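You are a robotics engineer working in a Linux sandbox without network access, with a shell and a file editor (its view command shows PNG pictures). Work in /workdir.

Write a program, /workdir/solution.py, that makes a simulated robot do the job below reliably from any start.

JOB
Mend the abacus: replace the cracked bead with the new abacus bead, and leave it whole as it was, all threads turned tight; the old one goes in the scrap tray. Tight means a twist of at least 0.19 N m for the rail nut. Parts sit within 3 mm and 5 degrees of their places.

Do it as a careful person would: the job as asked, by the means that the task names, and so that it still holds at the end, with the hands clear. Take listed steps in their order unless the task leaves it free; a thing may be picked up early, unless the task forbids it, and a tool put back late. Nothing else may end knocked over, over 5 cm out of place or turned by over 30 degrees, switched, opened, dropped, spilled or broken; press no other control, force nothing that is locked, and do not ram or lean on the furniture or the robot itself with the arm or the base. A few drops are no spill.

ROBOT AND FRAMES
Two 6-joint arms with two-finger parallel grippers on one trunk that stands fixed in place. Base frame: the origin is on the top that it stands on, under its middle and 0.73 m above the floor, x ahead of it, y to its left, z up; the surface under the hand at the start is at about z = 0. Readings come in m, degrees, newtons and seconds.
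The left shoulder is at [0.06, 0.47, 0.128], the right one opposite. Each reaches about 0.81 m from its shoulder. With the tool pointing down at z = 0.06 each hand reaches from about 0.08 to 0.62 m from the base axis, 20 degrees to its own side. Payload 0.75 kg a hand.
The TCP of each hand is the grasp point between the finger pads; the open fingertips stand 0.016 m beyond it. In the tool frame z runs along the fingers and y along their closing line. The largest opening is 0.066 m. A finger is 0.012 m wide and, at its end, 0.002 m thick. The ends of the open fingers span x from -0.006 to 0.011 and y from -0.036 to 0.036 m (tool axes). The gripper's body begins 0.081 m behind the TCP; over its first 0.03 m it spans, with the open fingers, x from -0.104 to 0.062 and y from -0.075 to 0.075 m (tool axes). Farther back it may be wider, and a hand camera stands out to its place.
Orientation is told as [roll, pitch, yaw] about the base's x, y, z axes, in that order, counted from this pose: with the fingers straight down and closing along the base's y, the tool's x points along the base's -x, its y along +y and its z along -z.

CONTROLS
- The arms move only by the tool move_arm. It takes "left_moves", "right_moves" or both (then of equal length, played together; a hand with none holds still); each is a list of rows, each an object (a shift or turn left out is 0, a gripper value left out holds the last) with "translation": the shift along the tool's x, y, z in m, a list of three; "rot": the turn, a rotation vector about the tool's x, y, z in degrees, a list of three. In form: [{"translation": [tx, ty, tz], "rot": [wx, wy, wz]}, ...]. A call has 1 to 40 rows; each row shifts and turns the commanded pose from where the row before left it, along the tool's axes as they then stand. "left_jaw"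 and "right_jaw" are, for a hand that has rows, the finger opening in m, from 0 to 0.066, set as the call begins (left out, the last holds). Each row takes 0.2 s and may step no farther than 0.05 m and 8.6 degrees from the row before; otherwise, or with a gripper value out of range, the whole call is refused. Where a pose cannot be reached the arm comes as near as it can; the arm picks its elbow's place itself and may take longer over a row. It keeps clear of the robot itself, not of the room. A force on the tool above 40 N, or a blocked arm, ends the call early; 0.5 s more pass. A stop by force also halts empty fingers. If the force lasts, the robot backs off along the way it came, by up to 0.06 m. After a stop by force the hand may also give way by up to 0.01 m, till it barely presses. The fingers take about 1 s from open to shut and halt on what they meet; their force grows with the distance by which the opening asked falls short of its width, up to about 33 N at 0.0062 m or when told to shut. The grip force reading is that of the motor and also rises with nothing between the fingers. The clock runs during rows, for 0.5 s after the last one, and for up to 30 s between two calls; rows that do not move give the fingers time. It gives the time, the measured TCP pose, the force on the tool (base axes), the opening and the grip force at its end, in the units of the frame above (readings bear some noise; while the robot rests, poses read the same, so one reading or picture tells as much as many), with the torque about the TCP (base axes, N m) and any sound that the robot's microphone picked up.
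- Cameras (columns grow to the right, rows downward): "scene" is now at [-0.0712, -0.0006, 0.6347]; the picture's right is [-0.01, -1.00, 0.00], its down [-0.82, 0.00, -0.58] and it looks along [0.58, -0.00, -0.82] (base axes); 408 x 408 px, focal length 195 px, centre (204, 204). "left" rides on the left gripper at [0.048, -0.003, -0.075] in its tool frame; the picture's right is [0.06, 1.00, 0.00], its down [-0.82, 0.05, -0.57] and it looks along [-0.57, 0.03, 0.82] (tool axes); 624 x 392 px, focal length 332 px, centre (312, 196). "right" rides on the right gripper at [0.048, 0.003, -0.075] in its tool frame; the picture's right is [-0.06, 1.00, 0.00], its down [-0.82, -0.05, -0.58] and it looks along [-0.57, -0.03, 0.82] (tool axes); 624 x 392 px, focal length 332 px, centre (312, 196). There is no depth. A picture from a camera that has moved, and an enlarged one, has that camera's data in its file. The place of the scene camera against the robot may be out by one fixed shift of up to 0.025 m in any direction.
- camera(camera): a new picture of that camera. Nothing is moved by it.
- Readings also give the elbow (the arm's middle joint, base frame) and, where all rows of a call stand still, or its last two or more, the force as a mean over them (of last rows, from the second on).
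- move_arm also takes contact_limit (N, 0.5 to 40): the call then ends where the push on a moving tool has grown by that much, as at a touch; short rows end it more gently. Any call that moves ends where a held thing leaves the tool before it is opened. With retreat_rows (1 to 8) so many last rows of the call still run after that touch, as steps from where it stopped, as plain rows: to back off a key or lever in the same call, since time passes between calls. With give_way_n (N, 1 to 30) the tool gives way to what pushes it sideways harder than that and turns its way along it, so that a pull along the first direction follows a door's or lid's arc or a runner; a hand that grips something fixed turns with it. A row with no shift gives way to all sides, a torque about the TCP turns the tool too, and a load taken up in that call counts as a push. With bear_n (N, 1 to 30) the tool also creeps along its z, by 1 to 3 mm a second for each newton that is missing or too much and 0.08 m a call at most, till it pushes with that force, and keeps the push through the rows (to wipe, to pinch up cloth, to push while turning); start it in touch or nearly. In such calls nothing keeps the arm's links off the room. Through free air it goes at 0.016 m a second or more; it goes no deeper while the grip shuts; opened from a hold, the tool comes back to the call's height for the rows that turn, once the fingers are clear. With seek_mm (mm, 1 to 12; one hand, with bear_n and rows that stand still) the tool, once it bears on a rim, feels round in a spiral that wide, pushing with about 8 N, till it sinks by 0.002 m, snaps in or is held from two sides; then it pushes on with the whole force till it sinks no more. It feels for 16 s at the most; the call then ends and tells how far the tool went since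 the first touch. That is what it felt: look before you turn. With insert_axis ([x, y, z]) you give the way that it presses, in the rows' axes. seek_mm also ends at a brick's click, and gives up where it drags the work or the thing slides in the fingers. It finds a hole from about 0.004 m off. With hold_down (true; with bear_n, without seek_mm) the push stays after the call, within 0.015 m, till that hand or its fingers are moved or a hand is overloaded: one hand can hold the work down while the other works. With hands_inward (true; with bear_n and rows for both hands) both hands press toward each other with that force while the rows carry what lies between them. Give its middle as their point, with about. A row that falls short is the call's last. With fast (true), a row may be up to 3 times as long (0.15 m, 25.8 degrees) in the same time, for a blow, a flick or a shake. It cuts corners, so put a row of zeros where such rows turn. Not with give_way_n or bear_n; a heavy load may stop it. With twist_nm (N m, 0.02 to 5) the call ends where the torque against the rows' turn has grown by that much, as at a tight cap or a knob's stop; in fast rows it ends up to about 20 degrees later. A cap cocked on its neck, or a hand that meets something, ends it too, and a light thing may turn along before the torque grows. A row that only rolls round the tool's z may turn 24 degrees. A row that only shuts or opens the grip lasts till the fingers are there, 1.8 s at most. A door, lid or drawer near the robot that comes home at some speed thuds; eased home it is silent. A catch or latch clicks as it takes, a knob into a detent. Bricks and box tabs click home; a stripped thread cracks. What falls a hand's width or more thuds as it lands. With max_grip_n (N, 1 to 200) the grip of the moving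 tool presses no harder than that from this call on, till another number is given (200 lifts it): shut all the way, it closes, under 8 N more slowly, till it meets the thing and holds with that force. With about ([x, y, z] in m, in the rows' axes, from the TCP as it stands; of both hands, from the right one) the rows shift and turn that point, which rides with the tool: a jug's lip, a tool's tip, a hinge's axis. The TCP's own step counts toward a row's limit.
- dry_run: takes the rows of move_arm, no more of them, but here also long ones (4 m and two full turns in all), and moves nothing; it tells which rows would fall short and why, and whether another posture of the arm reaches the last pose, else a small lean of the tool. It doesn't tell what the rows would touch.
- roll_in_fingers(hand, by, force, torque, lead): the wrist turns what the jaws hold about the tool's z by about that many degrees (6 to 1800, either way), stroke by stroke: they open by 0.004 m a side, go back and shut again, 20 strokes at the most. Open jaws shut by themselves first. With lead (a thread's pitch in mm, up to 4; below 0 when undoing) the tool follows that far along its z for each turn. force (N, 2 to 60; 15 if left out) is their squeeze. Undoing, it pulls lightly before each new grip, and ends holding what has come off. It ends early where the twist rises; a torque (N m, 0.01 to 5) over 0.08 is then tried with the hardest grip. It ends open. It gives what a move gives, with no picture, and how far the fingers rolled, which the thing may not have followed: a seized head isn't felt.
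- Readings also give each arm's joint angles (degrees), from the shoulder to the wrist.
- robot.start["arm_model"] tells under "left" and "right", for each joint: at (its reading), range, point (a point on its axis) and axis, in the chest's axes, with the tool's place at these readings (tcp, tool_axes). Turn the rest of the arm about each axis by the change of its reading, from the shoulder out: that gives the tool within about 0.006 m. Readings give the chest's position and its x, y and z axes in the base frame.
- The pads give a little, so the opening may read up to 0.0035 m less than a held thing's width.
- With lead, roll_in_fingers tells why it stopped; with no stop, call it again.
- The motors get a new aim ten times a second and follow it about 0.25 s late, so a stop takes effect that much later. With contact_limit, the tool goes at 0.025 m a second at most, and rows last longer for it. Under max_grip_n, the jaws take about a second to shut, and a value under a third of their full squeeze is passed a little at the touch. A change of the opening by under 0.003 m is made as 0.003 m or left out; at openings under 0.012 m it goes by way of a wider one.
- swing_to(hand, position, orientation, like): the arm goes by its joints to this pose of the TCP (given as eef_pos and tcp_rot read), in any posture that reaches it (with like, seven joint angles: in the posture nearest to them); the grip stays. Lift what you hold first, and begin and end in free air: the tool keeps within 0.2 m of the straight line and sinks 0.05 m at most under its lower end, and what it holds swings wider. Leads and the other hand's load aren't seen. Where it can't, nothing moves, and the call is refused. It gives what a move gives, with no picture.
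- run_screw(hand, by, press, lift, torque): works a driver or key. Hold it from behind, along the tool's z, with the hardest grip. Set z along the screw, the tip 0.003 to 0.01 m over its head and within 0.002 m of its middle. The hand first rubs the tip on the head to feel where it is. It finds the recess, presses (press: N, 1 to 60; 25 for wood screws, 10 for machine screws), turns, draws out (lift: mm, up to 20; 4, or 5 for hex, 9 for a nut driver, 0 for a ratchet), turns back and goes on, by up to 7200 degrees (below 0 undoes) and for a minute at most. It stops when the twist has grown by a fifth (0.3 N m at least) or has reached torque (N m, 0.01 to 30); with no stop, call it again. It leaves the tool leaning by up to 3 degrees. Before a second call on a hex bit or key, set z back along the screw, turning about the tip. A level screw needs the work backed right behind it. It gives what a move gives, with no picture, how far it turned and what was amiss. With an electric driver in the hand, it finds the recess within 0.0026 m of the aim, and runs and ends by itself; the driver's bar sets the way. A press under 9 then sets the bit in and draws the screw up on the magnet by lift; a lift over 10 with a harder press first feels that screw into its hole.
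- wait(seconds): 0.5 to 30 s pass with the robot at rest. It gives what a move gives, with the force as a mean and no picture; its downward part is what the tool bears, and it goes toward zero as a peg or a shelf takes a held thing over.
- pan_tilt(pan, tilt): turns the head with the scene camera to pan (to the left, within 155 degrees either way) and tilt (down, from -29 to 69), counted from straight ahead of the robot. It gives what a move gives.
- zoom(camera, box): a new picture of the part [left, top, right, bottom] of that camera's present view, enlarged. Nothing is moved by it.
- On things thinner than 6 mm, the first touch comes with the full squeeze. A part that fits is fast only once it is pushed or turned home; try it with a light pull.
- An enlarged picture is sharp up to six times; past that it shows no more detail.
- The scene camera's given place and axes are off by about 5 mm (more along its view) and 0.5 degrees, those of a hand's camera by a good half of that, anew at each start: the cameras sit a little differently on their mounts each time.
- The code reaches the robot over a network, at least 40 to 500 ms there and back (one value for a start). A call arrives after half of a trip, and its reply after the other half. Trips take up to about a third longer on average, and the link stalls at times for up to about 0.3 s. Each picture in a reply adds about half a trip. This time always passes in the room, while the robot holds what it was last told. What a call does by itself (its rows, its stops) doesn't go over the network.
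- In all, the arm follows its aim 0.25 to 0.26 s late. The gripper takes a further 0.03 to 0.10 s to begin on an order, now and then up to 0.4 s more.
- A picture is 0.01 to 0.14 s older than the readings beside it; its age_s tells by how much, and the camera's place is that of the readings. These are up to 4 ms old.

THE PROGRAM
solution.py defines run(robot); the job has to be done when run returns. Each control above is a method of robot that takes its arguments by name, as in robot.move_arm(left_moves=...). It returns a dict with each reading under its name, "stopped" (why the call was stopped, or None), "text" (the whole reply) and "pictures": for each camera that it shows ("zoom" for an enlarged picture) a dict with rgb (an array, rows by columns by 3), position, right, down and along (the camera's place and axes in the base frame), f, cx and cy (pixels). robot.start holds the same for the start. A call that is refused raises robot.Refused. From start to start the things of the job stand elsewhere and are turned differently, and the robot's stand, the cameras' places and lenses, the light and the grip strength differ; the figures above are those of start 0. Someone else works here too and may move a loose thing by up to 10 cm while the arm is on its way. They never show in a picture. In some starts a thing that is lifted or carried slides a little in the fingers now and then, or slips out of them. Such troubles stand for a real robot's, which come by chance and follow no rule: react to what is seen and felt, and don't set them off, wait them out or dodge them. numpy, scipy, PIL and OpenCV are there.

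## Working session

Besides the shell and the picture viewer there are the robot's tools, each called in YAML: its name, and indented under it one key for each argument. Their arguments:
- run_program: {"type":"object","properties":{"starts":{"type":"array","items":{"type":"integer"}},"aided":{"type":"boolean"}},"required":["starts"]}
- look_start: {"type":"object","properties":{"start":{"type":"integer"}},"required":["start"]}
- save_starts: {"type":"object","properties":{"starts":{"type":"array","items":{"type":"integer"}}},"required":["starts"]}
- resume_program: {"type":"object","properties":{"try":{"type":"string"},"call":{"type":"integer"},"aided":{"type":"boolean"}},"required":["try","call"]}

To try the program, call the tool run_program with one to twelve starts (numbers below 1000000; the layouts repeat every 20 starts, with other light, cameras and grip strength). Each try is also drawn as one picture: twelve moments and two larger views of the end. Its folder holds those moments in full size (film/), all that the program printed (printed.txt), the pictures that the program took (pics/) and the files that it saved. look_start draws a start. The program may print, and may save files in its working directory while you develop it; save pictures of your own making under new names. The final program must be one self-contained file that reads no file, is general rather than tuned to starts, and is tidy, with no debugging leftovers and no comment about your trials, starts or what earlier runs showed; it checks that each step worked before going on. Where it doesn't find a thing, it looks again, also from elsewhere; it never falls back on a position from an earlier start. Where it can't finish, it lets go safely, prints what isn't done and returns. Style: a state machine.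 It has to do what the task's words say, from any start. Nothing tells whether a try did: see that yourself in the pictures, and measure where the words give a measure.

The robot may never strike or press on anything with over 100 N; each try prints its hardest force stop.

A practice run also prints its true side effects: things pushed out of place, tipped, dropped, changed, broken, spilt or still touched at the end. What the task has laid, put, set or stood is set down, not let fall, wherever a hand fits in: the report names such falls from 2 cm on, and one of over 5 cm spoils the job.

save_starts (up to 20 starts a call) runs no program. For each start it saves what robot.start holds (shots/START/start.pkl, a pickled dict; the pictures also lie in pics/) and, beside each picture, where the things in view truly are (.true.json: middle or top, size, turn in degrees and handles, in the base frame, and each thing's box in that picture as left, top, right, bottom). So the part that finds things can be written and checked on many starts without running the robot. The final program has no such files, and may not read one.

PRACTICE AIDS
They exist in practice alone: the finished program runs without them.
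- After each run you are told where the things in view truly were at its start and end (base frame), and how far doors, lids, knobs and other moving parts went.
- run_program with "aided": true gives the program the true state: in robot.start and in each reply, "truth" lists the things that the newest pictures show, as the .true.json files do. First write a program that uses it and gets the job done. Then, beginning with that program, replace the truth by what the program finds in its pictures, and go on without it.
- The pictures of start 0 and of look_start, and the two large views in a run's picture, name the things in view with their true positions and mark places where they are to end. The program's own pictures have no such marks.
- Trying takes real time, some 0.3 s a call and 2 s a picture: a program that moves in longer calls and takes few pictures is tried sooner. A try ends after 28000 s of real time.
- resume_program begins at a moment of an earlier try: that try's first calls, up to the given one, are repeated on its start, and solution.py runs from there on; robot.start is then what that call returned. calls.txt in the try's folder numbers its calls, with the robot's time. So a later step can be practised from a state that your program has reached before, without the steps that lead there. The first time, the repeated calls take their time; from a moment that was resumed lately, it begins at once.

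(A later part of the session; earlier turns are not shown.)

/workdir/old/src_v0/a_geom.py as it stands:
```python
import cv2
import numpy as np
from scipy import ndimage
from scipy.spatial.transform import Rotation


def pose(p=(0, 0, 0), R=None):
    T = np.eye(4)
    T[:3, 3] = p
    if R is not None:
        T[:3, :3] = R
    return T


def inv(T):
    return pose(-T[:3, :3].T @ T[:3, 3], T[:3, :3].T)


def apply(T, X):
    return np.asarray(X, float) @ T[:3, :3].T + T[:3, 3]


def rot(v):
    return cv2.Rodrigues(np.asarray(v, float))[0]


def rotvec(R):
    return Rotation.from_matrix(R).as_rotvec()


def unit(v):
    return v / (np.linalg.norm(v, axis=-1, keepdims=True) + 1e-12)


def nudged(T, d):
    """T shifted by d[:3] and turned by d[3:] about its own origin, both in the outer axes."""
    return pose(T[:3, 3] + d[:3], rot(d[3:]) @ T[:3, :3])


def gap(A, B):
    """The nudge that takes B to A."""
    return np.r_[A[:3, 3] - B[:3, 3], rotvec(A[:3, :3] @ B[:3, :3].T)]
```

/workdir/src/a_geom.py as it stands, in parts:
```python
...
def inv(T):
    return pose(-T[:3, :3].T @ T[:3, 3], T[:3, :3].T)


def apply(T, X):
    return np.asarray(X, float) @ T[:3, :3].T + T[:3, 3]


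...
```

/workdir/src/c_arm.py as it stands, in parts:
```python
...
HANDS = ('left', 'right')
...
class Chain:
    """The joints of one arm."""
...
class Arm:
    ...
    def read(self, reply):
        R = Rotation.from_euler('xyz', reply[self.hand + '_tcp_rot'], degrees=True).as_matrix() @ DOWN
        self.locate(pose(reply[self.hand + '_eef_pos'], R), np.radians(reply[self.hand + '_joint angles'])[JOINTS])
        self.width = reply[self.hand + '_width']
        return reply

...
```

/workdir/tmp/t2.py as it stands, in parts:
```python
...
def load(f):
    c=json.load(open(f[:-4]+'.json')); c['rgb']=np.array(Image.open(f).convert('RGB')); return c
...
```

```bash
cd /workdir; cat src/b_vision.py
```

```text
# ---------------------------------------------------------------- shapes
TABLE, DARK, WOOD, BEAD, BRASS, STEEL, CANE, GREY, HOLE, PLAIN = range(10)
TINT = np.array([[125, 148, 125], [55, 46, 42], [185, 145, 95], [140, 75, 28], [165, 118, 25],
                 [130, 125, 122], [150, 130, 80], [115, 108, 105], [20, 15, 10], [0, 0, 0]], float)
KIND = np.array([0, 1, 2, 2, 2, 3, 3, 4, 1, 3])      # green, dark, warm, anything, not green

# The abacus in its own axes: x runs along the rail, and the origin is on the table under its middle.
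FRAME_X, FRAME_Y, POST_X, BOARD_Z, BEAM_Z = .1039, .01495, .088, .0077, .065
RAIL_Z, RAIL_H, BEAD_H, NUT_H = .149, .014, .017, .015
ROD_GAP, ROD_TOP, STUD_X, STUD_TOP = .034, .1582, .096, .174
RODS, TIERS = range(-2, 3), range(4)


class Shape:
    """Boxes and turned solids with upright axes, and the edges that they show."""

    def __init__(self):
        self.boxes, self.bands, self.lines, self.rings = [], [], [], []

    def box(self, a, b, material):
        lo, hi = np.minimum(a, b), np.maximum(a, b)
        self.boxes.append([*lo, *hi, material])
        for k in range(3):
            for pick in ((0, 0), (0, 1), (1, 0), (1, 1)):
                p = np.where(np.insert(pick, k, 0), hi, lo)
                self.lines.append([p, np.where(np.arange(3) == k, hi, p)])
        return self

    def lathe(self, at, profile, material):
        x, y, z = at
        for (r0, z0), (r1, z1) in zip(profile, profile[1:]):
            self.bands.append([x, y, r0, r1, z + z0, z + z1, material])
        self.rings += [[x, y, z + h, r] for r, h in profile if r > 0]
        return self

    def spot(self, at, radius, material):
        return self.lathe(at, [(radius, 2e-5), (0, 2e-5)], material)

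    def bead(self, at, material=BEAD):
        self.lathe(at, [(0, 0), (.0068, 0), (.014, .0061), (.014, .0109), (.0068, BEAD_H), (0, BEAD_H)], material)
        return self.spot(np.add(at, (0, 0, BEAD_H)), .0035, HOLE)

    def cracked(self, at):
        return self.bead(at, GREY)

    def nut(self, at):
        self.lathe(at, [(0, 0), (.009, 0), (.009, .005), (.0124, .005), (.0124, .0144), (.0119, NUT_H), (0, NUT_H)], BRASS)
        return self.spot(np.add(at, (0, 0, NUT_H)), .0033, HOLE)

    def rail(self, at):
        top, half = np.add(at, (0, 0, RAIL_H)), np.array([FRAME_X, FRAME_Y, 0])
        self.box(np.subtract(at, half), top + half, DARK)
        for rod in RODS:
            self.spot(top + (rod * ROD_GAP, 0, 0), .003, HOLE)
        for end in (-1, 1):
            self.spot(top + (end * STUD_X, 0, 0), .0034, HOLE)
        return self

    def stand(self):
        self.box((-.1396, -.0448, 0), (.1396, .0448, BOARD_Z), WOOD)
        for end in (-1, 1):
            self.box((end * FRAME_X, -FRAME_Y, BOARD_Z), (end * .1168, FRAME_Y, .057), WOOD)
            for face in (-1, 1):
                self.box((end * .0821, face * FRAME_Y, BOARD_Z), (end * .1168, face * .0272, .057), WOOD)
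                self.spot((end * .13, face * .034, BOARD_Z), .0035, PLAIN)
        return self

    def frame(self, parts):
        """The frame with its rods and studs, and the given parts at their places on it."""
        self.box((-POST_X, -FRAME_Y, BOARD_Z), (POST_X, FRAME_Y, .024), DARK)
        self.box((-POST_X, -.012, .053), (POST_X, .012, BEAM_Z), PLAIN)
        for end in (-1, 1):
            self.box((end * POST_X, -FRAME_Y, BOARD_Z), (end * FRAME_X, FRAME_Y, RAIL_Z), DARK)
            self.lathe((end * STUD_X, 0, 0), [(.003, RAIL_Z), (.003, STUD_TOP - .0015), (.00205, STUD_TOP), (0, STUD_TOP)], STEEL)
        for rod in RODS:
            self.lathe((rod * ROD_GAP, 0, 0), [(.00255, .024), (.00255, ROD_TOP - .0045), (.0013, ROD_TOP), (0, ROD_TOP)], CANE)
            self.bead((rod * ROD_GAP, 0, .024))
        for part in parts:
            getattr(self, part.kind)(part.home)
        return self

    def cast(self, eye, rays):
        """How far along each ray from the eye the shape is met, and the material there."""
        hits, materials = [np.full((len(rays), 1), np.inf)], [[TABLE]]
        with np.errstate(divide='ignore', invalid='ignore'):
            if self.boxes:
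                B = np.array(self.boxes)
                a, b = ((B[None, :, k:k + 3] - eye) / rays[:, None] for k in (0, 3))
                enter, leave = np.minimum(a, b).max(2), np.maximum(a, b).min(2)
                hits.append(np.where((enter < leave) & (enter > 0), enter, np.inf))
                materials.append(B[:, 6])
            if self.bands:
                B = np.array(self.bands)
                flat = B[:, 4] == B[:, 5]
                dx, dy, dz = rays.T[:, :, None]
                x, y, r0, r1, z0, z1, material = B[flat].T
                t = (z0 - eye[2]) / dz
                r = np.hypot(eye[0] - x + t * dx, eye[1] - y + t * dy)
                hits.append(np.where(((r - r0) * (r - r1) <= 0) & (t > 0), t, np.inf))
                materials.append(material)
                x, y, r0, r1, z0, z1, material = B[~flat].T
                slope = (r1 - r0) / (z1 - z0)
                ex, ey, er = eye[0] - x, eye[1] - y, r0 + slope * (eye[2] - z0)
                a = dx * dx + dy * dy - (slope * dz) ** 2
                b = ex * dx + ey * dy - er * slope * dz
                t = (-b - np.sqrt(b * b - a * (ex * ex + ey * ey - er * er))) / a
                z = eye[2] + t * dz
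                hits.append(np.where(((z - z0) * (z - z1) <= 0) & (t > 0), t, np.inf))
                materials.append(material)
        hits = np.hstack(hits)
        first = hits.argmin(1)
        return hits[np.arange(len(rays)), first], np.concatenate(materials).astype(int)[first]

    def outline(self, eye, step):
        """Points on edges and contours, about the angle `step` apart as seen from the eye, with their tangents."""
        lines, points, tangents = list(self.lines), [], []
        for x, y, r0, r1, z0, z1, _ in self.bands:
            away = np.hypot(eye[0] - x, eye[1] - y) + 1e-9
            c = 2 if z0 == z1 else (r0 + (r1 - r0) * (eye[2] - z0) / (z1 - z0)) / away
            if abs(c) < 1:
                for a in np.arctan2(eye[1] - y, eye[0] - x) + np.array([-1, 1]) * np.arccos(c):
                    lines.append([np.array([x + r * np.cos(a), y + r * np.sin(a), z]) for r, z in ((r0, z0), (r1, z1))])
        for a, b in lines:
            n = min(int(np.arccos(min(1, unit(a - eye) @ unit(b - eye))) / step / 1.5), 120)
            points.append(a + (b - a) * ((np.arange(n) + .5) / max(n, 1))[:, None])
            tangents.append(np.tile(unit(b - a), (n, 1)))
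        for x, y, z, r in self.rings:
            n = int(np.clip(6.3 * r / np.linalg.norm(eye - (x, y, z)) / step, 8, 120))
            a = np.arange(n) * 2 * np.pi / n
            points.append(np.c_[x + r * np.cos(a), y + r * np.sin(a), np.full(n, z)])
            tangents.append(np.c_[-np.sin(a), np.cos(a), 0 * a])
        return np.vstack(points), np.vstack(tangents)


# ---------------------------------------------------------------- pictures
FINGER_EDGES = np.array([[[7.50, 0, 18.74], [15.11, 16.42, -19.06]],
                         [[7.13, 0, 14.36], [-1.70, -.18, 13.94]],
                         [[-1.58, -.05, 13.19], [-22.75, 5.88, -44.33]]]) / 1000


def step(x, width):
    return 1 / (1 + np.exp(np.clip(-x / width, -30, 30)))


class Picture:
    """One picture with its lens; points are given in the camera's axes."""

    def __init__(self, shot, table=None):
        self.rgb = shot['rgb'].astype(np.float32)
        self.f, self.centre = shot['f'], np.array([shot['cx'], shot['cy']]) - .5
        U, _, V = np.linalg.svd(np.array([shot['right'], shot['down'], shot['along']]).T)
        self.told = pose(shot['position'], U @ V)
        self.size = np.array(self.rgb.shape[1::-1])
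        self.blind = np.zeros(self.rgb.shape[:2], np.uint8)
        self.table = self.table_colour() if table is None else table
        logs = np.log((cv2.GaussianBlur(self.rgb, (0, 0), 1) + 6) / (self.table + 6)).astype(np.float32)
        self.light, self.red, self.blue = logs[..., 1], logs[..., 0] - logs[..., 1], logs[..., 2] - logs[..., 1]
        self.green = step(.11 - self.red, .02) * step(self.light + 1, .1)
        self.scarlet = step(self.red - .65, .05) * step(self.blue + .15, .04) * step(self.light + self.red + .7, .1)
        warm = step(self.red - self.blue - .52, .06) * step(self.light + self.red + 1, .1) * step(-self.blue - .1, .04)
        other = (1 - self.green) * (1 - warm)
        dark = other * (1 - self.scarlet) * step(-.3 - self.light, .1)
        self.kinds = np.dstack([self.green + .6 * (other - dark), dark, warm, 0 * warm + .5, other * (1 - self.scarlet)])

    def table_colour(self):
        c = self.rgb[::4, ::4].reshape(-1, 3) + 1
        c = c[c[:, 1] > 60]
        red = np.log(c[:, 0] / c[:, 1])
        return np.median(c[red < np.percentile(red, 5) + .06], 0)

    def pixels(self, X):
        return self.f * X[..., :2] / np.maximum(X[..., 2:], 1e-3) + self.centre

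    def rays(self, u):
        u = np.asarray(u, float)
        return unit(np.concatenate([(u - self.centre) / self.f, np.ones_like(u[..., :1])], -1))

    def shows(self, u, margin=3):
        inside = ((u > margin) & (u < self.size - 1 - margin)).all(-1)
        k = np.clip(u, 0, self.size - 1).astype(int)
        return inside & (self.blind[k[..., 1], k[..., 0]] == 0)

    def colours(self, u):
        u = np.asarray(u, np.float32)
        return cv2.remap(self.rgb, u[..., 0], u[..., 1], cv2.INTER_LINEAR, borderMode=cv2.BORDER_REPLICATE)

    def hide_fingers(self, mount, width):
        (a0, a1), (b0, b1), (c0, c1) = FINGER_EDGES
        for side in (-1, 1):
            corners = np.array([a1, b0, b1, c1, c1 + (0, 0, -.015), (0, .09, -.06), (.03, .09, -.045), (.024, .02, -.036)])
            u = self.pixels(apply(inv(mount), (corners + (0, width / 2, 0)) * (1, side, 1)))
            cv2.fillPoly(self.blind, [np.round(u).astype(np.int32)], 1)
        self.blind = cv2.dilate(self.blind, np.ones((3, 3), np.uint8), iterations=int(self.f / 332 * 2 + 3))

    def edges(self, u, normals, contrast, reach):
        """Offsets along the normals to the edges that have the given colour steps (any step where that is zero)."""
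        offsets = np.arange(-reach - 3, reach + 3.1, .5)
        grid = u[:, None] + normals[:, None] * offsets[:, None]
        along = normals[:, None, ::-1] * (1, -1)
        profile = sum(self.colours(grid + k * along) for k in (-1, 0, 1)) / 3
        slope = ndimage.gaussian_filter1d(profile, 1.8, axis=1, order=1) * 2
        signed = np.abs(contrast).sum(1) > 0
        strength = np.where(signed[:, None], (slope * unit(contrast)[:, None]).sum(2), np.linalg.norm(slope, axis=2))
        before, middle, after = strength[:, 5:-7], strength[:, 6:-6], strength[:, 7:-5]
        peaks = np.where((middle >= before) & (middle > after), np.minimum(middle, 25 + .1 * middle), 0)
        at = np.arange(len(u)), (peaks * np.exp(-.7 * (offsets[6:-6] / reach) ** 2)).argmax(1)
        fine = .25 * (before[at] - after[at]) / (before[at] - 2 * middle[at] + after[at] - 1e-6)
        return offsets[6:-6][at[1]] + np.clip(fine, -.25, .25), peaks[at]


# ---------------------------------------------------------------- fitting shapes to pictures
def trace(bodies, eye, rays):
    """The nearest of the (shape, pose) bodies along each ray: distance, material and body."""
    hits = [shape.cast(apply(inv(T), eye), rays @ T[:3, :3]) for shape, T in bodies]
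    depth, material = np.array([h[0] for h in hits]), np.array([h[1] for h in hits])
    first = depth.argmin(0)
    at = first, np.arange(len(rays))
    return depth[at], material[at], first


def pixel_rates(pic, X, pivot, axes):
    """How the pixels of points X move as their body is nudged about the pivot along the given axes."""
    J = np.zeros((len(X), 2, 3))
    J[:, 0, 0] = J[:, 1, 1] = 1
    J[:, :, 2] = -X[:, :2] / X[:, 2:]
    J *= pic.f / X[:, 2, None, None]
    return np.concatenate([J @ axes, np.cross((X - pivot)[:, None], J) @ axes], 2)


class Fit:
    """The pose of a shape in a camera's axes, drawn from its picture and from a guess of known spread.

    The spread is told for shifts along and turns about the shape's own axes, the turns going about `pivot`."""

    def __init__(self, pic, shape, guess, spread, others=(), pivot=(0, 0, 0)):
        self.pic, self.shape, self.others = pic, shape, list(others)
        self.spread, self.pivot, self.axes = np.asarray(spread, float), apply(guess, pivot), guess[:3, :3]
        self.guess, self.T, self.offset = guess, guess, np.zeros(6)
        self.share, self.count, self.information = 0, 0, np.diag(self.spread ** -2)

    def set(self, offset):
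        self.offset = offset
        R = rot(self.axes @ offset[3:])
        self.T = pose(self.pivot - R @ self.pivot + self.axes @ offset[:3], R) @ self.guess

    def rates(self, X):
        return pixel_rates(self.pic, X, self.pivot + self.axes @ self.offset[:3], self.axes)

    def seen(self, u):
        return trace([(self.shape, self.T)] + self.others, np.zeros(3), self.pic.rays(u))

    def visible_edges(self, spacing):
        """Visible edge points in the shape's axes, their normals in the picture and the colour steps across them."""
        pic = self.pic
        points, tangents = self.shape.outline(inv(self.T)[:3, 3], spacing / pic.f)
        X = apply(self.T, points)
        u = pic.pixels(X)
        normals = unit(pic.pixels(apply(self.T, points + 1e-5 * tangents)) - u)[:, ::-1] * (1, -1)
        keep = np.flatnonzero(pic.shows(u) & (X[:, 2] > .02))
        depth, _, _ = self.seen(u[keep])
        keep = keep[depth > np.linalg.norm(X[keep], axis=1) - 2e-4]
        points, u, normals = points[keep], u[keep], normals[keep]
        (_, a, _), (_, b, _) = self.seen(u - 1.5 * normals), self.seen(u + 1.5 * normals)
        keep = (a != PLAIN) & (b != PLAIN) & (a != b)
        return points[keep], normals[keep], ((TINT[b] - TINT[a]) * ((a != GREY) & (b != GREY))[:, None])[keep]

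    def search(self, scales=(10, 5, 2.5)):
        """Coarse stage: lay the shape's green, dark and warm regions over those of the picture."""
        pic, chance = self.pic, np.random.default_rng(0)
        cloud = np.diag(self.spread ** 2)
        for scale in scales:
            points, normals, _ = self.visible_edges(6)
            if len(points) < 12:
                break
            pick = chance.integers(len(points), size=500)
            u = pic.pixels(apply(self.T, points[pick])) + normals[pick] * scale * chance.choice([-1.5, -.8, .8, 1.5], (500, 1))
            depth, material, body = self.seen(u)
            depth = np.where(np.isfinite(depth), depth, np.linalg.norm(apply(self.T, points[pick]), axis=1))
            keep = (body == 0) & pic.shows(u)
            if keep.sum() < 20:
                break
            u, kind = u[keep], KIND[material[keep]]
            J = self.rates(pic.rays(u) * depth[keep, None]).astype(np.float32)
            maps = cv2.GaussianBlur(np.where(pic.blind[..., None], .5, pic.kinds).astype(np.float32), (0, 0), scale * .4)
            maps[[0, -1]] = maps[:, [0, -1]] = .5
            best = np.zeros(6)
            for _ in range(3):
                tries = chance.multivariate_normal(best, cloud, 1500)
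                tries[0] = best
                v = np.clip(u[..., None] + J @ tries.T.astype(np.float32) + .5, 0, pic.size[:, None] - 1).astype(int)
                score = maps[v[:, 1], v[:, 0], kind[:, None]].mean(0) - .003 * (((self.offset + tries) / self.spread) ** 2).sum(1)
                elite = tries[np.argsort(-score)[:50]]
                best, cloud = elite[:8].mean(0), 1.5 * np.cov(elite.T)
            self.set(self.offset + best)
            cloud = 2 * cloud + np.diag((.03 * self.spread) ** 2)
        return self

    def refine(self, reaches=(5, 3, 2)):
        """Fine stage: pull the shape's edges onto those of the picture."""
        pic = self.pic
        for reach in reaches:
            points, normals, contrast = self.visible_edges(4)
            if len(points) < 12:
                self.share = self.count = 0
                break
            u = pic.pixels(apply(self.T, points))
            offsets, strength = pic.edges(u, normals, contrast, reach)
            found, trust = u + normals * offsets[:, None], np.clip((strength - 2) / 8, 0, 1)
            for _ in range(6):
                X = apply(self.T, points)
                miss = ((found - pic.pixels(X)) * normals).sum(1)
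                J = (self.rates(X) * normals[..., None]).sum(1)
                weight = trust / (1 + (miss / (.25 * reach)) ** 2)
                self.information = (J.T * weight) @ J + np.diag(self.spread ** -2)
                self.set(self.offset + np.linalg.solve(self.information, (J.T * weight) @ miss - self.offset / self.spread ** 2))
            good = (np.abs(miss) < 1.2) & (trust > .1)
            self.share, self.count = good.mean(), good.sum()
        return self

    def likeness(self):
        """How well the picture has the shape's colours just inside its edges."""
        points, normals, _ = self.visible_edges(4)
        u = self.pic.pixels(apply(self.T, np.r_[points, points])) + 5 * np.r_[normals, -normals]
        _, material, body = self.seen(u)
        keep = (body == 0) & (material != TABLE) & (material != HOLE) & self.pic.shows(u)
        x, y = u[keep].round().astype(int).T
        return self.pic.kinds[y, x, KIND[np.where(material == DARK, GREY, material)[keep]]].mean() if keep.any() else 0


def fit_mount(nominal, views):
    """The camera's true pose on the hand, from the fingers' edges in (picture, opening) views, and the share of edges found."""
    spread = np.array([.002] * 3 + [.005] * 3)
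    a, b = FINGER_EDGES[:, 0, None], FINGER_EDGES[:, 1, None]
    points = (a + (b - a) * np.linspace(.1, .9, 14)[:, None]).reshape(-1, 3)
    tangents = np.repeat(b - a, 14, 1).reshape(-1, 3)
    offset = np.zeros(6)
    for reach in (22, 12, 6, 3, 3):
        rows = []
        T = inv(nudged(nominal, offset))
        for pic, width in views:
            for side in (-1, 1):
                place = lambda P: apply(T, (P + (0, width / 2, 0)) * (1, side, 1))
                X = place(points)
                u = pic.pixels(X)
                normals = unit(pic.pixels(place(points + 1e-3 * tangents)) - u)[:, ::-1] * (1, -1)
                normals *= np.sign(((u - pic.pixels(place(np.array([0, .006, -.005])))) * normals).sum(1))[:, None]
                miss, strength = pic.edges(u, normals, np.ones((len(u), 3)), reach)
                J = -(pixel_rates(pic, X, np.zeros(3), T[:3, :3]) * normals[..., None]).sum(1)
                rows.append(np.c_[J, miss, strength > 12][pic.shows(u)])
        rows = np.vstack(rows)
        J, miss, trust = rows[:, :6], rows[:, 6], rows[:, 7]
        change = np.zeros(6)
        for k in range(12):
            weight = 4 * trust / (1 + ((miss - J @ change) / max(.5, reach * .7 ** k)) ** 2)
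            change = np.linalg.solve((J.T * weight) @ J + np.diag(spread ** -2), (J.T * weight) @ miss - offset / spread ** 2)
        offset += change
    return nudged(nominal, offset), np.mean(trust * (np.abs(miss) < 1))
```

```bash
cd /workdir; ls runs/012_start0 | head -30; grep -v "fit v" runs/012_start0/log.txt | cut -c1-330 | sed -n 14,48p; echo; sed -n 1,3p runs/012_start0/calls.txt | cut -c1-300; awk '$0 ~ /^ *(2[5-9]|3[0-9]|4[0-9]|5[0-9]|6[0-9])[^0-9]/' runs/012_start0/calls.txt | cut -c1-170
```

```text
calls.txt
film
film.png
log.pkl
log.txt
pics
printed.txt
room.png
solution.py
v001.jpg
v002.jpg
v003.jpg
v004.jpg
v005.jpg
v006.jpg
v007.jpg
v008.jpg
v009.jpg
v010.jpg
v011.jpg
v012.jpg
v013.jpg
v014.jpg
v015.jpg
v016.jpg
v017.jpg
v018.jpg
v019.jpg
v020.jpg
v021.jpg
  27.2     redness 20 [(0.19, (0, 1)), (0.55, (0, 0)), (0.55, (1, 0))]
  27.2 UNSCREW far rail nut left
  34.2    travel left [335.   7. 208.] yaw 180 lean 6 top 247 miss [-1.83 -0.19 -5.36]
  34.2     sight True [335.47 102.32] 269.89
  34.2     stud [-0.01 -0.14  0.07]
  35.9     settle True 1.7s [-2.56 -1.07 -4.89] -> [ 1.65 -0.88  3.3 ] [-0.74 -0.28 -0.06]
  37.2     line [335.   6. 184.] miss [ 0.25  0.32 -0.44] [ 0.07 -0.02  0.47]
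  37.2     sight True [335.37 102.53] 269.91
  37.2     stud [-0.02 -0.38 -0.7 ]
  42.0 CURVE free -30:0.01/0.4 -26:0.02/0.5 -22:0.04/0.3
  44.6 CURVE free -25:0.01/-0.2 -29:-0.05/-0.5 -33:-0.02/-0.3
  48.1     settle True 3.5s [-1.34  1.28  4.17] -> [ 0.01 -0.8  -0.84] [-0.45 -0.57  0.33]
  49.2     grip 0 () w 0.0244
  61.5 CURVE first undo -31:0.08/0.4 -28:0.13/0.5 -25:0.08/0.3 -22:0.06/0.5 -19:0.07/0.5 -16:0.10/0.5 -13:0.06/0.5 -10:0.07/0.6 -7:0.08/0.5 -4:0.10/0.5 -1:0.05/0.2 2:0.08/0.4 5:0.07/0.5 8:0.04/0.3
  62.6     grip 0.037 () w 0.0374
  68.4     settle False 3.9s [-1.14  0.48 -1.  ] -> [ 0.32 -0.22  2.34] [-0.59 -0.89  0.12]
  69.7     grip 0 (200,) w 0.0244
  76.2    STOP stopped in row 13 (left hand): the force on the tool passed its limit at 53 N (the readings are from after the stop); the commanded pose is now the measured one w 0.0377
  76.2 RECOVER far rail nut left
  79.4     grip 0.039 () w 0.0374
  80.9     line [315.  18. 210.] miss [ 0.35  1.04 -3.6 ] [ 0.69  0.46 -0.71]
  81.8     set_aim [0. 0. 0. 0. 0. 0.]
  81.8 UNSCREW far rail nut left
  85.8    travel left [335.   7. 208.] yaw 180 lean 4 top 213 miss [-0.5  -1.07  1.62]
  85.8     sight True [335.6  102.25] 269.98
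  85.8     stud [ 0.11 -0.7   0.6 ]
  85.8     settle True 0.0s [-1.31 -1.49  1.78] -> [-1.31 -1.49  1.78] [-0.5  -0.    0.01]
  87.9     line [335.   6. 184.] miss [ 0.7  -0.19 -3.11] [ 0.52 -0.06 -0.01]
  87.9     sight True [335.61 102.2 ] 269.97
  87.9     stud [ 0.13 -0.99  0.09]
  92.5     settle False 4.6s [-0.16  0.1  -2.85] -> [-0.04 -0.01 -3.52] [0.14 0.27 0.14]
  93.5     grip 0 (200,) w 0.0235
 100.8     sight True [335.67 101.92] 270.00
 100.8     stud [ 0.11 -1.09  0.63]
 103.2     settle True 2.4s [ 0.63  0.53 -4.35] -> [-0.25 -0.15 -0.19] [-0.34  0.67 -0.08]

1 1.4 s swing_to
2 5.2 s move_arm
3 5.4 s camera
25 40.3 s move_arm
26 41.1 s move_arm
27 42.0 s move_arm
28 42.9 s move_arm
29 43.7 s move_arm
30 44.6 s move_arm
31 45.5 s move_arm
32 46.4 s move_arm
33 47.2 s move_arm
34 48.1 s move_arm
35 49.2 s move_arm
36 50.1 s move_arm
37 51.0 s move_arm
38 51.9 s move_arm
39 52.7 s move_arm
40 53.6 s move_arm
41 54.5 s move_arm
42 55.5 s move_arm
43 56.4 s move_arm
44 57.2 s move_arm
45 58.1 s move_arm
46 59.0 s move_arm
47 59.8 s move_arm
48 60.7 s move_arm
49 61.5 s move_arm
50 62.6 s move_arm
51 64.5 s move_arm
52 65.4 s move_arm
53 66.7 s move_arm
54 67.5 s move_arm
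55 68.4 s move_arm
56 69.7 s move_arm
57 72.8 s move_arm
58 76.2 s move_arm
59 77.4 s wait
60 78.5 s wait
61 79.4 s move_arm
62 80.9 s move_arm
63 81.8 s swing_to
64 85.8 s move_arm
65 86.0 s camera
66 87.9 s move_arm
67 88.0 s camera
68 89.8 s move_arm
69 90.7 s move_arm
```

```bash
cd /workdir; grep -v "fit v" runs/011_start0/log.txt | cut -c1-260 | grep -B9 -A3 STOP | head -60; ls runs/012_start0/film runs/011_start0/film
```

```text
  39.2    travel left [335. 199. 206.] yaw 180 lean 0 top 315 miss [-2.64 -0.37  0.81]
  39.2     sight True [335.49 102.59] 269.97
  39.2     stud [-0.03 -0.4  -0.74]
  41.1     settle True 1.9s [-3.39 -0.52  1.26] -> [ 0.41 -0.53  1.64] [-0.08 -0.28  0.34]
  42.4     line [335. 199. 180.] miss [ 0.05  0.78 -0.46] [-0.13  0.05 -0.02]
  42.4     sight True [335.33 102.72] 269.97
  42.4     stud [-0.04 -0.48 -0.77]
  44.3     settle True 1.9s [-0.47  0.95 -0.12] -> [0.4  0.35 0.76] [-0.46 -0.27 -0.03]
  45.4     grip 0 (200,) w 0.0244
  52.0    STOP stopped in row 13 (left hand): the force on the tool passed its limit at 59 N (the readings are from after the stop); the commanded pose is now the measured one w 0.0377
  52.0 RECOVER near rail nut left
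  55.2     grip 0.039 () w 0.0377
  56.7     line [360. 195. 209.] miss [-2.92 -6.48 -7.48] [ 0.49  0.96 -1.53]
--
 225.7    travel left [335.   7. 206.] yaw -180 lean 4 top 215 miss [-0.06 -0.54 -2.  ]
 225.7     sight True [334.8  102.52] 270.04
 225.7     stud [ 0.    0.12 -0.12]
 225.7     settle True 0.0s [-0.4  -1.56 -2.39] -> [-0.4  -1.56 -2.39] [-0.07 -0.1  -0.13]
 227.9     line [335.   7. 180.] miss [-0.64  0.46 -3.89] [ 0.63  0.52 -0.11]
 227.9     sight True [334.81 102.43] 270.03
 227.9     stud [ 0.05 -0.04 -0.38]
 230.7     settle True 2.8s [-1.29  0.22 -3.75] -> [0.01 0.47 1.08] [ 0.06  0.01 -0.01]
 231.9     grip 0 (200,) w 0.0244
 238.6    STOP stopped in row 13 (left hand): the force on the tool passed its limit at 47 N (the readings are from after the stop); the commanded pose is now the measured one w 0.0374
 238.6 RECOVER far rail nut left
 241.9     grip 0.039 () w 0.0374
 243.4     line [305.   7. 208.] miss [-0.19  0.67 -3.15] [ 1.33  0.71 -0.04]
runs/011_start0/film:
00_0s.png
01_14s.png
02_52s.png
03_76s.png
04_102s.png
05_129s.png
06_186s.png
07_239s.png
08_297s.png
09_376s.png
10_493s.png
11_545s.png

runs/012_start0/film:
00_0s.png
01_14s.png
02_39s.png
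03_73s.png
04_97s.png
05_127s.png
06_161s.png
07_208s.png
08_258s.png
09_362s.png
10_466s.png
11_564s.png
```

```bash
cd /workdir; cat > solution.py <<'EOF'
import numpy as np
def run(robot):
    def show(n, r): print(n, r['time_s'], np.round(np.array(r['left_eef_pos'])*1000,1), r['left_tcp_rot'], r['left_joint angles'], r['left_force'], r['left_width'], r['stopped'])
    show('start', robot.start)
    show('grip', robot.move_arm(left_moves=[{}], left_jaw=0, max_grip_n=200))
    show('roll', robot.move_arm(left_moves=[{'rot':[0,0,-245/11]}]*11))
    robot.camera(camera='left')
    show('open', robot.move_arm(left_moves=[{}]*4, left_jaw=.037))
    robot.camera(camera='left')
    for k in range(11):
        r = robot.move_arm(left_moves=[{'rot':[0,0,245/11]}]); show('back%d' % k, r)
        if k in (2,6,7,8): robot.camera(camera='left')
        if r['stopped']: break
EOF
python3 - <<'EOF'
import pickle, numpy as np
recs, x = pickle.load(open('/workdir/runs/012_start0/log.pkl','rb'))
for r in recs[:9]:
    print(r[0], r[1], np.round(r[2][:3,3]*1000,1), np.round(r[5][:3,3]*1000,1))
print(np.degrees(x[3:9]), x[9:17])
EOF
```

```text
12 left [228.5 301.2 333.3] [267.4 239.7 280.5]
13 left [373.3 233.8 326.6] [361.1 174.  258.1]
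14 left [210.8 101.8 321.3] [267.  104.5 247.8]
15 left [385.9  21.6 292.5] [337.1   7.7 213.7]
16 left [386.9  15.  261.2] [335.    6.5 183.3]
17 left [385.6  20.6 285.3] [336.    8.1 206.6]
18 left [386.9  16.2 264. ] [334.6   6.3 186.5]
19 left [385.5  14.9 265.6] [333.8   5.2 187.7]
20 left [386.2  15.4 263.5] [334.9   6.  185.5]
[ 1.33608394  0.14304996  0.02464057 -4.41122426  0.41551156 -1.76487001] [ 6.03839596e-03  1.76747267e-03  8.38189992e-06  2.85126299e-06
 -8.32413386e-06 -3.36390211e-05 -1.33520771e-06 -2.11697254e-05]
```

resume_program:
  try: "012_start0"
  call: 55
  aided: true

```text
start 0: the program ran to its end; ended at 86 s after 20 calls; force stops 0; side effects: soroban rail is still touched; picture: runs/013_start0/film.png
truly, at the start (base frame, m): abacus bead middle [0.338, 0.168, 0.033], turned -90.0 degrees; abacus bead middle [0.338, 0.134, 0.033], turned -90.0 degrees; abacus bead middle [0.338, 0.1, 0.033], turned -90.0 degrees; abacus bead middle [0.338, 0.066, 0.033], turned -90.0 degrees; abacus bead middle [0.338, 0.032, 0.033], turned -90.0 degrees; abacus beam middle [0.338, 0.1, 0.059], turned -90.0 degrees; abacus bead middle [0.338, 0.168, 0.074], turned -90.0 degrees; abacus bead middle [0.338, 0.168, 0.091], turned -90.0 degrees; abacus bead middle [0.338, 0.168, 0.108], turned -90.0 degrees; abacus bead middle [0.338, 0.168, 0.125], turned -90.0 degrees; abacus bead middle [0.338, 0.134, 0.074], turned -90.0 degrees; abacus bead middle [0.338, 0.134, 0.091], turned -90.0 degrees; abacus bead middle [0.338, 0.134, 0.108], turned -90.0 degrees; abacus bead middle [0.338, 0.134, 0.125], turned -90.0 degrees; abacus bead middle [0.338, 0.1, 0.074], turned -90.0 degrees; abacus bead middle [0.196, -0.002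, 0.009], turned 164.0 degrees
truly, at the end (base frame, m): abacus bead middle [0.339, 0.033, 0.033], turned -90.0 degrees; abacus beam middle [0.338, 0.101, 0.059], turned -90.0 degrees; abacus bead middle [0.338, 0.169, 0.108], turned -90.0 degrees; abacus bead middle [0.338, 0.169, 0.125], turned -90.0 degrees; abacus bead middle [0.338, 0.135, 0.108], turned -90.0 degrees; abacus bead middle [0.338, 0.135, 0.125], turned -90.0 degrees; abacus bead middle [0.196, -0.002, 0.009], turned 164.0 degrees; abacus bead middle [0.338, 0.101, 0.125], turned -90.0 degrees; abacus bead middle [0.338, 0.067, 0.125], turned -90.0 degrees; abacus bead middle [0.338, 0.033, 0.074], turned -90.0 degrees; abacus bead middle [0.338, 0.033, 0.091], turned -90.0 degrees; abacus bead middle [0.339, 0.033, 0.108], turned -90.0 degrees; abacus bead middle [0.339, 0.033, 0.125], turned -90.0 degrees; abacus rail middle [0.338, 0.101, 0.156], turned -90.0 degrees; rail nut middle [0.338, 0.197, 0.17], turned -90.0 degrees; rail nut middle [0.339, 0.005, 0.171], turned -165.0 degrees
start 68.4 [336.5   5.8 185.2] [3.3, -3.4, -177.8] [57.5, 42.0, 0.0, 33.9, 4.7, 102.9, -119.1] [-0.3, -0.3, -0.6] 0.0374 None
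grip 69.7 [336.8   5.5 181.8] [3.3, -3.4, -177.7] [57.5, 41.9, 0.0, 34.8, 4.7, 102.1, -119.1] [1.7, -5.0, 1.3] 0.0244 None
roll 72.5 [336.3   5.  182.5] [1.6, 4.6, 66.3] [57.5, 41.8, 0.0, 34.8, 4.8, 102.1, 124.8] [2.9, -4.2, 2.8] 0.0244 None
open 74.4 [336.3   6.6 182.7] [1.8, 4.2, 66.9] [57.5, 41.8, 0.0, 34.8, 4.6, 102.4, 125.4] [-1.4, 0.7, -1.0] 0.0374 None
back0 75.6 [336.4   6.5 182.8] [0.1, 4.5, 45.2] [57.5, 41.8, 0.0, 34.8, 4.6, 102.4, 103.7] [-0.7, 1.2, -0.3] 0.0374 None
back1 76.5 [337.1   6.  182.6] [-1.9, 4.1, 23.1] [57.5, 41.8, 0.0, 34.8, 4.5, 102.2, 81.7] [-0.2, 0.6, -0.5] 0.0374 None
back2 77.4 [336.    6.8 183.5] [-3.2, 3.4, 0.8] [57.5, 41.8, 0.0, 34.7, 4.7, 102.6, 59.5] [-2.8, 4.0, -2.6] 0.0374 None
back3 78.6 [336.9   6.3 184.9] [-4.3, 1.6, -21.7] [57.5, 41.8, 0.0, 34.3, 4.6, 102.6, 36.9] [-0.5, -0.7, -0.2] 0.0374 None
back4 79.4 [336.8   6.5 184.9] [-4.6, -0.1, -43.6] [57.5, 41.8, 0.0, 34.3, 4.6, 102.7, 14.9] [-1.0, 1.4, -0.1] 0.0374 None
back5 80.3 [336.9   5.8 184.6] [-4.3, -2.0, -65.6] [57.5, 41.8, 0.0, 34.4, 4.6, 102.5, -7.2] [1.1, -2.3, 0.9] 0.0374 None
back6 81.1 [336.3   6.7 184.7] [-3.4, -3.2, -88.0] [57.5, 41.8, 0.0, 34.4, 4.6, 102.8, -29.6] [0.1, 0.8, 0.6] 0.0374 None
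back7 82.6 [337.1   6.4 183.5] [-1.7, -4.3, -110.9] [57.5, 41.8, 0.0, 34.6, 4.5, 102.4, -52.4] [1.3, -1.9, 0.5] 0.0374 None
back8 83.7 [337.1   6.3 183.6] [0.0, -4.6, -132.6] [57.5, 41.8, 0.0, 34.6, 4.5, 102.4, -74.2] [-1.4, 0.7, -0.1] 0.0374 None
back9 84.9 [336.9   5.7 181.9] [1.7, -4.4, -155.0] [57.5, 41.8, 0.0, 34.9, 4.6, 102.2, -96.4] [1.7, -4.6, 1.4] 0.0374 None
back10 85.7 [337.1   5.9 181.8] [3.1, -3.4, -177.5] [57.5, 41.8, 0.0, 34.9, 4.5, 102.2, -118.9] [2.4, -4.0, 1.8] 0.0374 None
```

```bash
cd /workdir; cat tmp/t2.py | head -30; python3 - <<'EOF'
import pickle, numpy as np, glob
np.set_printoptions(precision=4, suppress=True, linewidth=200)
exec(open('src/a_geom.py').read()); exec(open('src/b_vision.py').read()); exec(open('src/c_arm.py').read())
for s in (0,3):
  st = pickle.load(open(f'shots/{s}/start.pkl','rb'))
  for h in HANDS:
    c = Chain(st['arm_model'][h], np.array(st['chest position']))
    print(s, h, 'J6 axis in tool', c.tool[:3,:3].T @ c.axes[5], 'pt', apply(inv(c.tool), c.points[5]), 'wrist', c.wrist)
print(st['arm_model']['left'])
EOF
```

```text
import pickle,glob,json,time,sys
exec(''.join(open(f).read() for f in sorted(glob.glob('src/[a-g]_*.py')))+open('tmp/nm.py').read())
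from PIL import Image
np.set_printoptions(precision=3,suppress=True,linewidth=200)
def load(f):
    c=json.load(open(f[:-4]+'.json')); c['rgb']=np.array(Image.open(f).convert('RGB')); return c
def tile(ims,cols,out='tmp/a.png',sc=1):
    ims=[cv2.resize(np.ascontiguousarray(i),None,fx=sc,fy=sc,interpolation=cv2.INTER_AREA) for i in ims]
    h=max(i.shape[0] for i in ims); w=max(i.shape[1] for i in ims); W=np.zeros((h*((len(ims)+cols-1)//cols),w*cols,3),np.uint8)
    for k,i in enumerate(ims): W[k//cols*h:k//cols*h+i.shape[0],k%cols*w:k%cols*w+i.shape[1]]=i
    Image.fromarray(W).save(out)
0 left J6 axis in tool [-0.0008 -0.     -1.    ] pt [-0.0001 -0.0001 -0.095 ] wrist [-0.0001  0.     -0.1997]
0 right J6 axis in tool [0.0008 0.     1.    ] pt [-0.    -0.    -0.095] wrist [-0.     -0.     -0.1998]
3 left J6 axis in tool [-0.0008  0.     -1.    ] pt [ 0.     0.    -0.095] wrist [-0.0001  0.     -0.1997]
3 right J6 axis in tool [0.0007 0.     1.    ] pt [-0.    -0.    -0.095] wrist [-0.      0.     -0.1997]
{'at': [25.8, -17.81, 0.0, 85.82, 0.08, 113.01, 25.73], 'range': [[-175.0, 175.0], [-104.0, 70.0], [0.0, 0.0], [2.0, 178.0], [-175.0, 175.0], [-105.0, 126.0], [-175.0, 175.0]], 'point': [[0.06, 0.47, -0.048], [0.06, 0.47, 0.0], [0.06, 0.47, 0.0], [0.0284, 0.4853, 0.3039], [0.1954, 0.4046, 0.3788], [0.2789, 0.3642, 0.4162], [0.2771, 0.3649, 0.3115]], 'axis': [[0.0, 0.0, -1.0], [0.4352, 0.9004, 0.0], [0.0, 0.0, 0.0], [0.4352, 0.9004, 0.0], [-0.8349, 0.4035, -0.3744], [0.4356, 0.9001, -0.0013], [0.0167, -0.0066, 0.9998]], 'slides': [False, False, False, False, False, False, False], 'tcp': [0.2756, 0.3655, 0.2165], 'tool_axes': [[-0.9999, 0.0008, 0.0159], [0.0009, 1.0, 0.0066], [-0.0159, 0.0066, -0.9999]]}
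```

```bash
cd /workdir; cat > solution.py <<'EOF'
import numpy as np
def run(robot):
    def show(n, r): print(n, np.round(np.array(r['left_eef_pos'])*1000,1), r['left_joint angles'][:2], r['left_joint angles'][3:], r['left_force'], r['stopped'] or '')
    mv = lambda rows, **k: robot.move_arm(left_moves=rows, **k)
    show('start', robot.start)
    show('null', mv([{}]*3))
    show('null', mv([{}]*3))
    show('up', mv([{'translation':[0,0,-.005]}]*4))
    show('null', mv([{}]*3))
    show('shut', mv([{}], left_jaw=0.024, max_grip_n=200))
    show('open', mv([{}], left_jaw=0.037))
    for j in range(2):
        for k in range(4): show('undo', mv([{'rot':[0,0,-20]}]*3))
        for k in range(4): show('back', mv([{'rot':[0,0,20]}]*3))
    r = robot.dry_run(left_moves=[{'rot':[0,0,-20]}]*3); print(r['text'][:300])
EOF
```

```text
(no output)
```

resume_program:
  try: "012_start0"
  call: 55

```text
start 0: the program ran to its end; ended at 98 s after 23 calls; force stops 0; side effects: none; picture: runs/014_start0/film.png
truly, at the start (base frame, m): abacus bead middle [0.338, 0.168, 0.033], turned -90.0 degrees; abacus bead middle [0.338, 0.134, 0.033], turned -90.0 degrees; abacus bead middle [0.338, 0.1, 0.033], turned -90.0 degrees; abacus bead middle [0.338, 0.066, 0.033], turned -90.0 degrees; abacus bead middle [0.338, 0.032, 0.033], turned -90.0 degrees; abacus beam middle [0.338, 0.1, 0.059], turned -90.0 degrees; abacus bead middle [0.338, 0.168, 0.074], turned -90.0 degrees; abacus bead middle [0.338, 0.168, 0.091], turned -90.0 degrees; abacus bead middle [0.338, 0.168, 0.108], turned -90.0 degrees; abacus bead middle [0.338, 0.168, 0.125], turned -90.0 degrees; abacus bead middle [0.338, 0.134, 0.074], turned -90.0 degrees; abacus bead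 middle [0.338, 0.134, 0.091], turned -90.0 degrees; abacus bead middle [0.338, 0.134, 0.108], turned -90.0 degrees; abacus bead middle [0.338, 0.134, 0.125], turned -90.0 degrees; abacus bead middle [0.338, 0.1, 0.074], turned -90.0 degrees; abacus bead middle [0.196, -0.002, 0.009], turned 164.0 degrees
truly, at the end (base frame, m): abacus bead middle [0.338, 0.168, 0.033], turned -90.0 degrees; abacus bead middle [0.338, 0.134, 0.033], turned -90.0 degrees; abacus bead middle [0.338, 0.1, 0.033], turned -90.0 degrees; abacus bead middle [0.338, 0.066, 0.033], turned -90.0 degrees; abacus bead middle [0.338, 0.032, 0.033], turned -90.0 degrees; abacus beam middle [0.338, 0.1, 0.059], turned -90.0 degrees; abacus bead middle [0.338, 0.168, 0.074], turned -90.0 degrees; abacus bead middle [0.338, 0.168, 0.108], turned -90.0 degrees; abacus bead middle [0.338, 0.168, 0.125], turned -90.0 degrees; abacus bead middle [0.338, 0.134, 0.074], turned -90.0 degrees; abacus bead middle [0.338, 0.134, 0.091], turned -90.0 degrees; abacus bead middle [0.338, 0.134, 0.108], turned -90.0 degrees; abacus bead middle [0.338, 0.134, 0.125], turned -90.0 degrees; abacus bead middle [0.338, 0.1, 0.074], turned -90.0 degrees; abacus bead middle [0.196, -0.002, 0.009], turned 164.0 degrees; abacus bead middle [0.338, 0.1, 0.108], turned -90.0 degrees
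start [336.5   5.8 185.2] [57.5, 42.0] [33.9, 4.7, 102.9, -119.1] [-0.3, -0.3, -0.6] 
null [336.5   5.9 185.1] [57.5, 42.0] [33.9, 4.7, 102.9, -119.1] [-0.4, -1.0, 0.9] 
null [336.6   5.9 185.1] [57.5, 42.0] [33.9, 4.7, 102.9, -119.1] [1.5, -2.4, 0.4] 
up [336.    8.1 206.3] [57.5, 44.1] [25.7, 4.7, 108.7, -119.2] [-3.5, 5.4, -2.5] 
null [336.1   8.  206.3] [57.5, 44.2] [25.6, 4.7, 108.8, -119.2] [-3.8, 5.7, -1.7] 
shut [336.4   7.8 206.4] [57.5, 45.2] [23.7, 4.7, 110.0, -119.0] [-3.5, 6.0, -1.7] 
open [336.5   7.2 196.2] [57.5, 45.0] [26.2, 4.7, 108.5, -119.0] [-1.2, 2.0, -2.0] 
undo [337.5   7.8 206.4] [57.4, 44.9] [24.3, 4.6, 109.5, -59.4] [0.7, -0.6, 1.5] 
undo [337.4   7.  204.1] [57.4, 45.2] [24.1, 4.9, 109.5, 0.2] [1.8, -3.2, 2.1] 
undo [337.8   7.  202. ] [57.4, 45.3] [24.3, 4.8, 109.4, 60.4] [1.9, -4.1, 1.2] 
undo [337.6   7.8 202.5] [57.4, 45.2] [24.5, 4.7, 109.4, 120.5] [-1.9, 4.2, -1.2] 
back [338.    6.7 202.4] [57.4, 45.7] [23.5, 4.9, 109.8, 61.4] [2.0, -3.6, 0.4] 
back [338.5   7.1 202.2] [57.3, 45.6] [23.6, 4.7, 109.7, 1.7] [2.5, -3.9, 1.2] 
back [338.    7.5 196.4] [57.3, 45.6] [24.8, 4.7, 109.3, -58.3] [-0.8, 1.2, -1.3] 
back [337.8   8.4 204.2] [57.3, 45.0] [24.5, 4.6, 109.5, -118.6] [-2.2, 4.7, -2.1] 
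undo [337.5   9.  204.6] [57.3, 45.0] [24.4, 4.6, 109.7, -59.7] [-3.2, 4.3, -2.0] 
undo [337.4   8.3 201.2] [57.3, 45.1] [24.8, 4.8, 109.4, 0.5] [-2.7, 2.5, -1.2] 
undo [337.5   8.3 205.5] [57.3, 45.1] [24.1, 4.8, 109.8, 60.7] [-3.0, 3.9, -2.3] 
undo [337.6   7.9 203.3] [57.3, 45.1] [24.4, 4.9, 109.5, 120.6] [-2.1, 2.9, -1.9] 
back [337.7   7.5 200. ] [57.3, 45.3] [24.7, 4.9, 109.4, 61.6] [-1.1, 2.4, -1.6] 
back [338.5   7.1 202.7] [57.3, 45.6] [23.5, 4.8, 109.8, 1.5] [2.0, -4.2, -0.2] 
back [338.9   7.3 198.7] [57.3, 45.5] [24.6, 4.6, 109.3, -58.4] [0.2, 0.3, -1.1] 
back [339.    6.8 197.6] [57.3, 45.5] [24.9, 4.6, 108.9, -118.4] [1.8, -2.1, 0.6] 
every row is in reach
```

```bash
cd /workdir; cat > solution.py <<'EOF'
import numpy as np
def run(robot):
    out = []
    def show(n, r): out.append('%s %.1f/%.1f z%.0f f%.1f' % (n, r['left_joint angles'][1], r['left_joint angles'][3], r['left_eef_pos'][2]*1000, r['left_force'][1]))
    mv = lambda rows, **k: robot.move_arm(left_moves=rows, **k)
    def flush(): print(' | '.join(out)); out.clear()
    show('up', mv([{'translation':[0,0,-.005]}]*4)); flush()
    for k in range(4): show('n1', mv([{}]))
    flush()
    for k in range(3): show('n8', mv([{}]*8))
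    flush()
    for k in range(4): show('jaw=', mv([{}], left_jaw=.037))
    flush()
    for k in range(6): show('jaw~', mv([{}], left_jaw=(.03,.037)[k%2]))
    flush()
    for k in range(4): show('jaw~4', mv([{}]*4, left_jaw=(.03,.037)[k%2]))
    flush()
    for k in range(6): show('tiny', mv([{'rot':[0,0,.05*(-1)**k]}]))
    flush()
    for k in range(6): show('r20', mv([{'rot':[0,0,20*(-1)**k]}]))
    flush()
    for k in range(6): show('r20+', mv([{'rot':[0,0,20*(-1)**k]}, {}, {}, {}]))
    flush()
    for k in range(6): show('r5x4', mv([{'rot':[0,0,5*(-1)**k]}]*4))
    flush()
    for k in range(3): show('wait', robot.wait(seconds=2))
    flush()
EOF
```

```text
(no output)
```

resume_program:
  try: "012_start0"
  call: 55

```text
start 0: the program ran to its end; ended at 133 s after 49 calls; force stops 0; side effects: none; picture: runs/015_start0/film.png
truly, at the start (base frame, m): abacus bead middle [0.338, 0.168, 0.033], turned -90.0 degrees; abacus bead middle [0.338, 0.134, 0.033], turned -90.0 degrees; abacus bead middle [0.338, 0.1, 0.033], turned -90.0 degrees; abacus bead middle [0.338, 0.066, 0.033], turned -90.0 degrees; abacus bead middle [0.338, 0.032, 0.033], turned -90.0 degrees; abacus beam middle [0.338, 0.1, 0.059], turned -90.0 degrees; abacus bead middle [0.338, 0.168, 0.074], turned -90.0 degrees; abacus bead middle [0.338, 0.168, 0.091], turned -90.0 degrees; abacus bead middle [0.338, 0.168, 0.108], turned -90.0 degrees; abacus bead middle [0.338, 0.168, 0.125], turned -90.0 degrees; abacus bead middle [0.338, 0.134, 0.074], turned -90.0 degrees; abacus bead middle [0.338, 0.134, 0.091], turned -90.0 degrees; abacus bead middle [0.338, 0.134, 0.108], turned -90.0 degrees; abacus bead middle [0.338, 0.134, 0.125], turned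 -90.0 degrees; abacus bead middle [0.338, 0.1, 0.074], turned -90.0 degrees; abacus bead middle [0.196, -0.002, 0.009], turned 164.0 degrees
truly, at the end (base frame, m): abacus bead middle [0.338, 0.168, 0.033], turned -90.0 degrees; abacus bead middle [0.338, 0.134, 0.033], turned -90.0 degrees; abacus bead middle [0.338, 0.1, 0.033], turned -90.0 degrees; abacus bead middle [0.338, 0.066, 0.033], turned -90.0 degrees; abacus bead middle [0.338, 0.032, 0.033], turned -90.0 degrees; abacus beam middle [0.338, 0.1, 0.059], turned -90.0 degrees; abacus bead middle [0.338, 0.168, 0.074], turned -90.0 degrees; abacus bead middle [0.338, 0.168, 0.108], turned -90.0 degrees; abacus bead middle [0.338, 0.168, 0.125], turned -90.0 degrees; abacus bead middle [0.338, 0.134, 0.074], turned -90.0 degrees; abacus bead middle [0.338, 0.134, 0.091], turned -90.0 degrees; abacus bead middle [0.338, 0.134, 0.108], turned -90.0 degrees; abacus bead middle [0.338, 0.134, 0.125], turned -90.0 degrees; abacus bead middle [0.338, 0.1, 0.074], turned -90.0 degrees; abacus bead middle [0.196, -0.002, 0.009], turned 164.0 degrees; abacus bead middle [0.338, 0.1, 0.108], turned -90.0 degrees
up 43.9/26.1 z207 f5.0
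n1 44.0/25.8 z207 f5.8 | n1 44.0/25.8 z207 f5.0 | n1 44.0/25.8 z207 f5.0 | n1 44.0/25.7 z207 f4.8
n8 44.1/25.7 z207 f4.1 | n8 44.1/25.6 z207 f4.6 | n8 44.1/25.6 z207 f3.0
jaw= 44.1/25.5 z207 f3.3 | jaw= 44.1/25.5 z207 f2.7 | jaw= 44.1/25.5 z207 f3.2 | jaw= 44.2/25.5 z207 f3.6
jaw~ 44.8/24.3 z207 f2.3 | jaw~ 45.1/26.0 z196 f-6.1 | jaw~ 44.9/26.1 z197 f1.3 | jaw~ 44.9/26.0 z197 f0.3 | jaw~ 44.8/24.4 z206 f2.4 | jaw~ 44.8/25.6 z200 f0.9
jaw~4 45.0/25.6 z199 f-4.8 | jaw~4 44.7/24.8 z205 f4.1 | jaw~4 44.9/25.6 z199 f-4.9 | jaw~4 44.9/24.1 z207 f5.3
tiny 44.9/24.0 z207 f3.8 | tiny 44.9/24.0 z207 f3.7 | tiny 44.9/24.0 z207 f3.6 | tiny 44.9/24.0 z207 f3.5 | tiny 44.9/24.0 z207 f2.8 | tiny 44.9/23.9 z207 f3.1
r20 45.1/24.3 z204 f-3.8 | r20 45.3/24.3 z202 f-4.8 | r20 45.2/25.1 z199 f-0.3 | r20 45.2/24.6 z202 f-1.3 | r20 45.1/24.0 z206 f0.9 | r20 45.4/25.1 z198 f-5.2
r20+ 45.3/23.9 z204 f-3.5 | r20+ 45.4/25.1 z198 f-6.4 | r20+ 45.2/23.5 z206 f-0.3 | r20+ 45.4/24.2 z202 f-2.3 | r20+ 45.5/24.9 z197 f-5.3 | r20+ 45.4/24.1 z202 f-3.9
r5x4 45.4/25.4 z196 f-3.8 | r5x4 45.2/25.8 z196 f-5.5 | r5x4 45.2/25.6 z197 f-5.7 | r5x4 45.0/25.0 z202 f-4.9 | r5x4 44.9/24.2 z206 f-0.5 | r5x4 45.0/24.3 z205 f5.4
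wait 45.0/24.2 z206 f3.8 | wait 45.0/24.1 z206 f4.4 | wait 45.1/24.0 z206 f3.3
```

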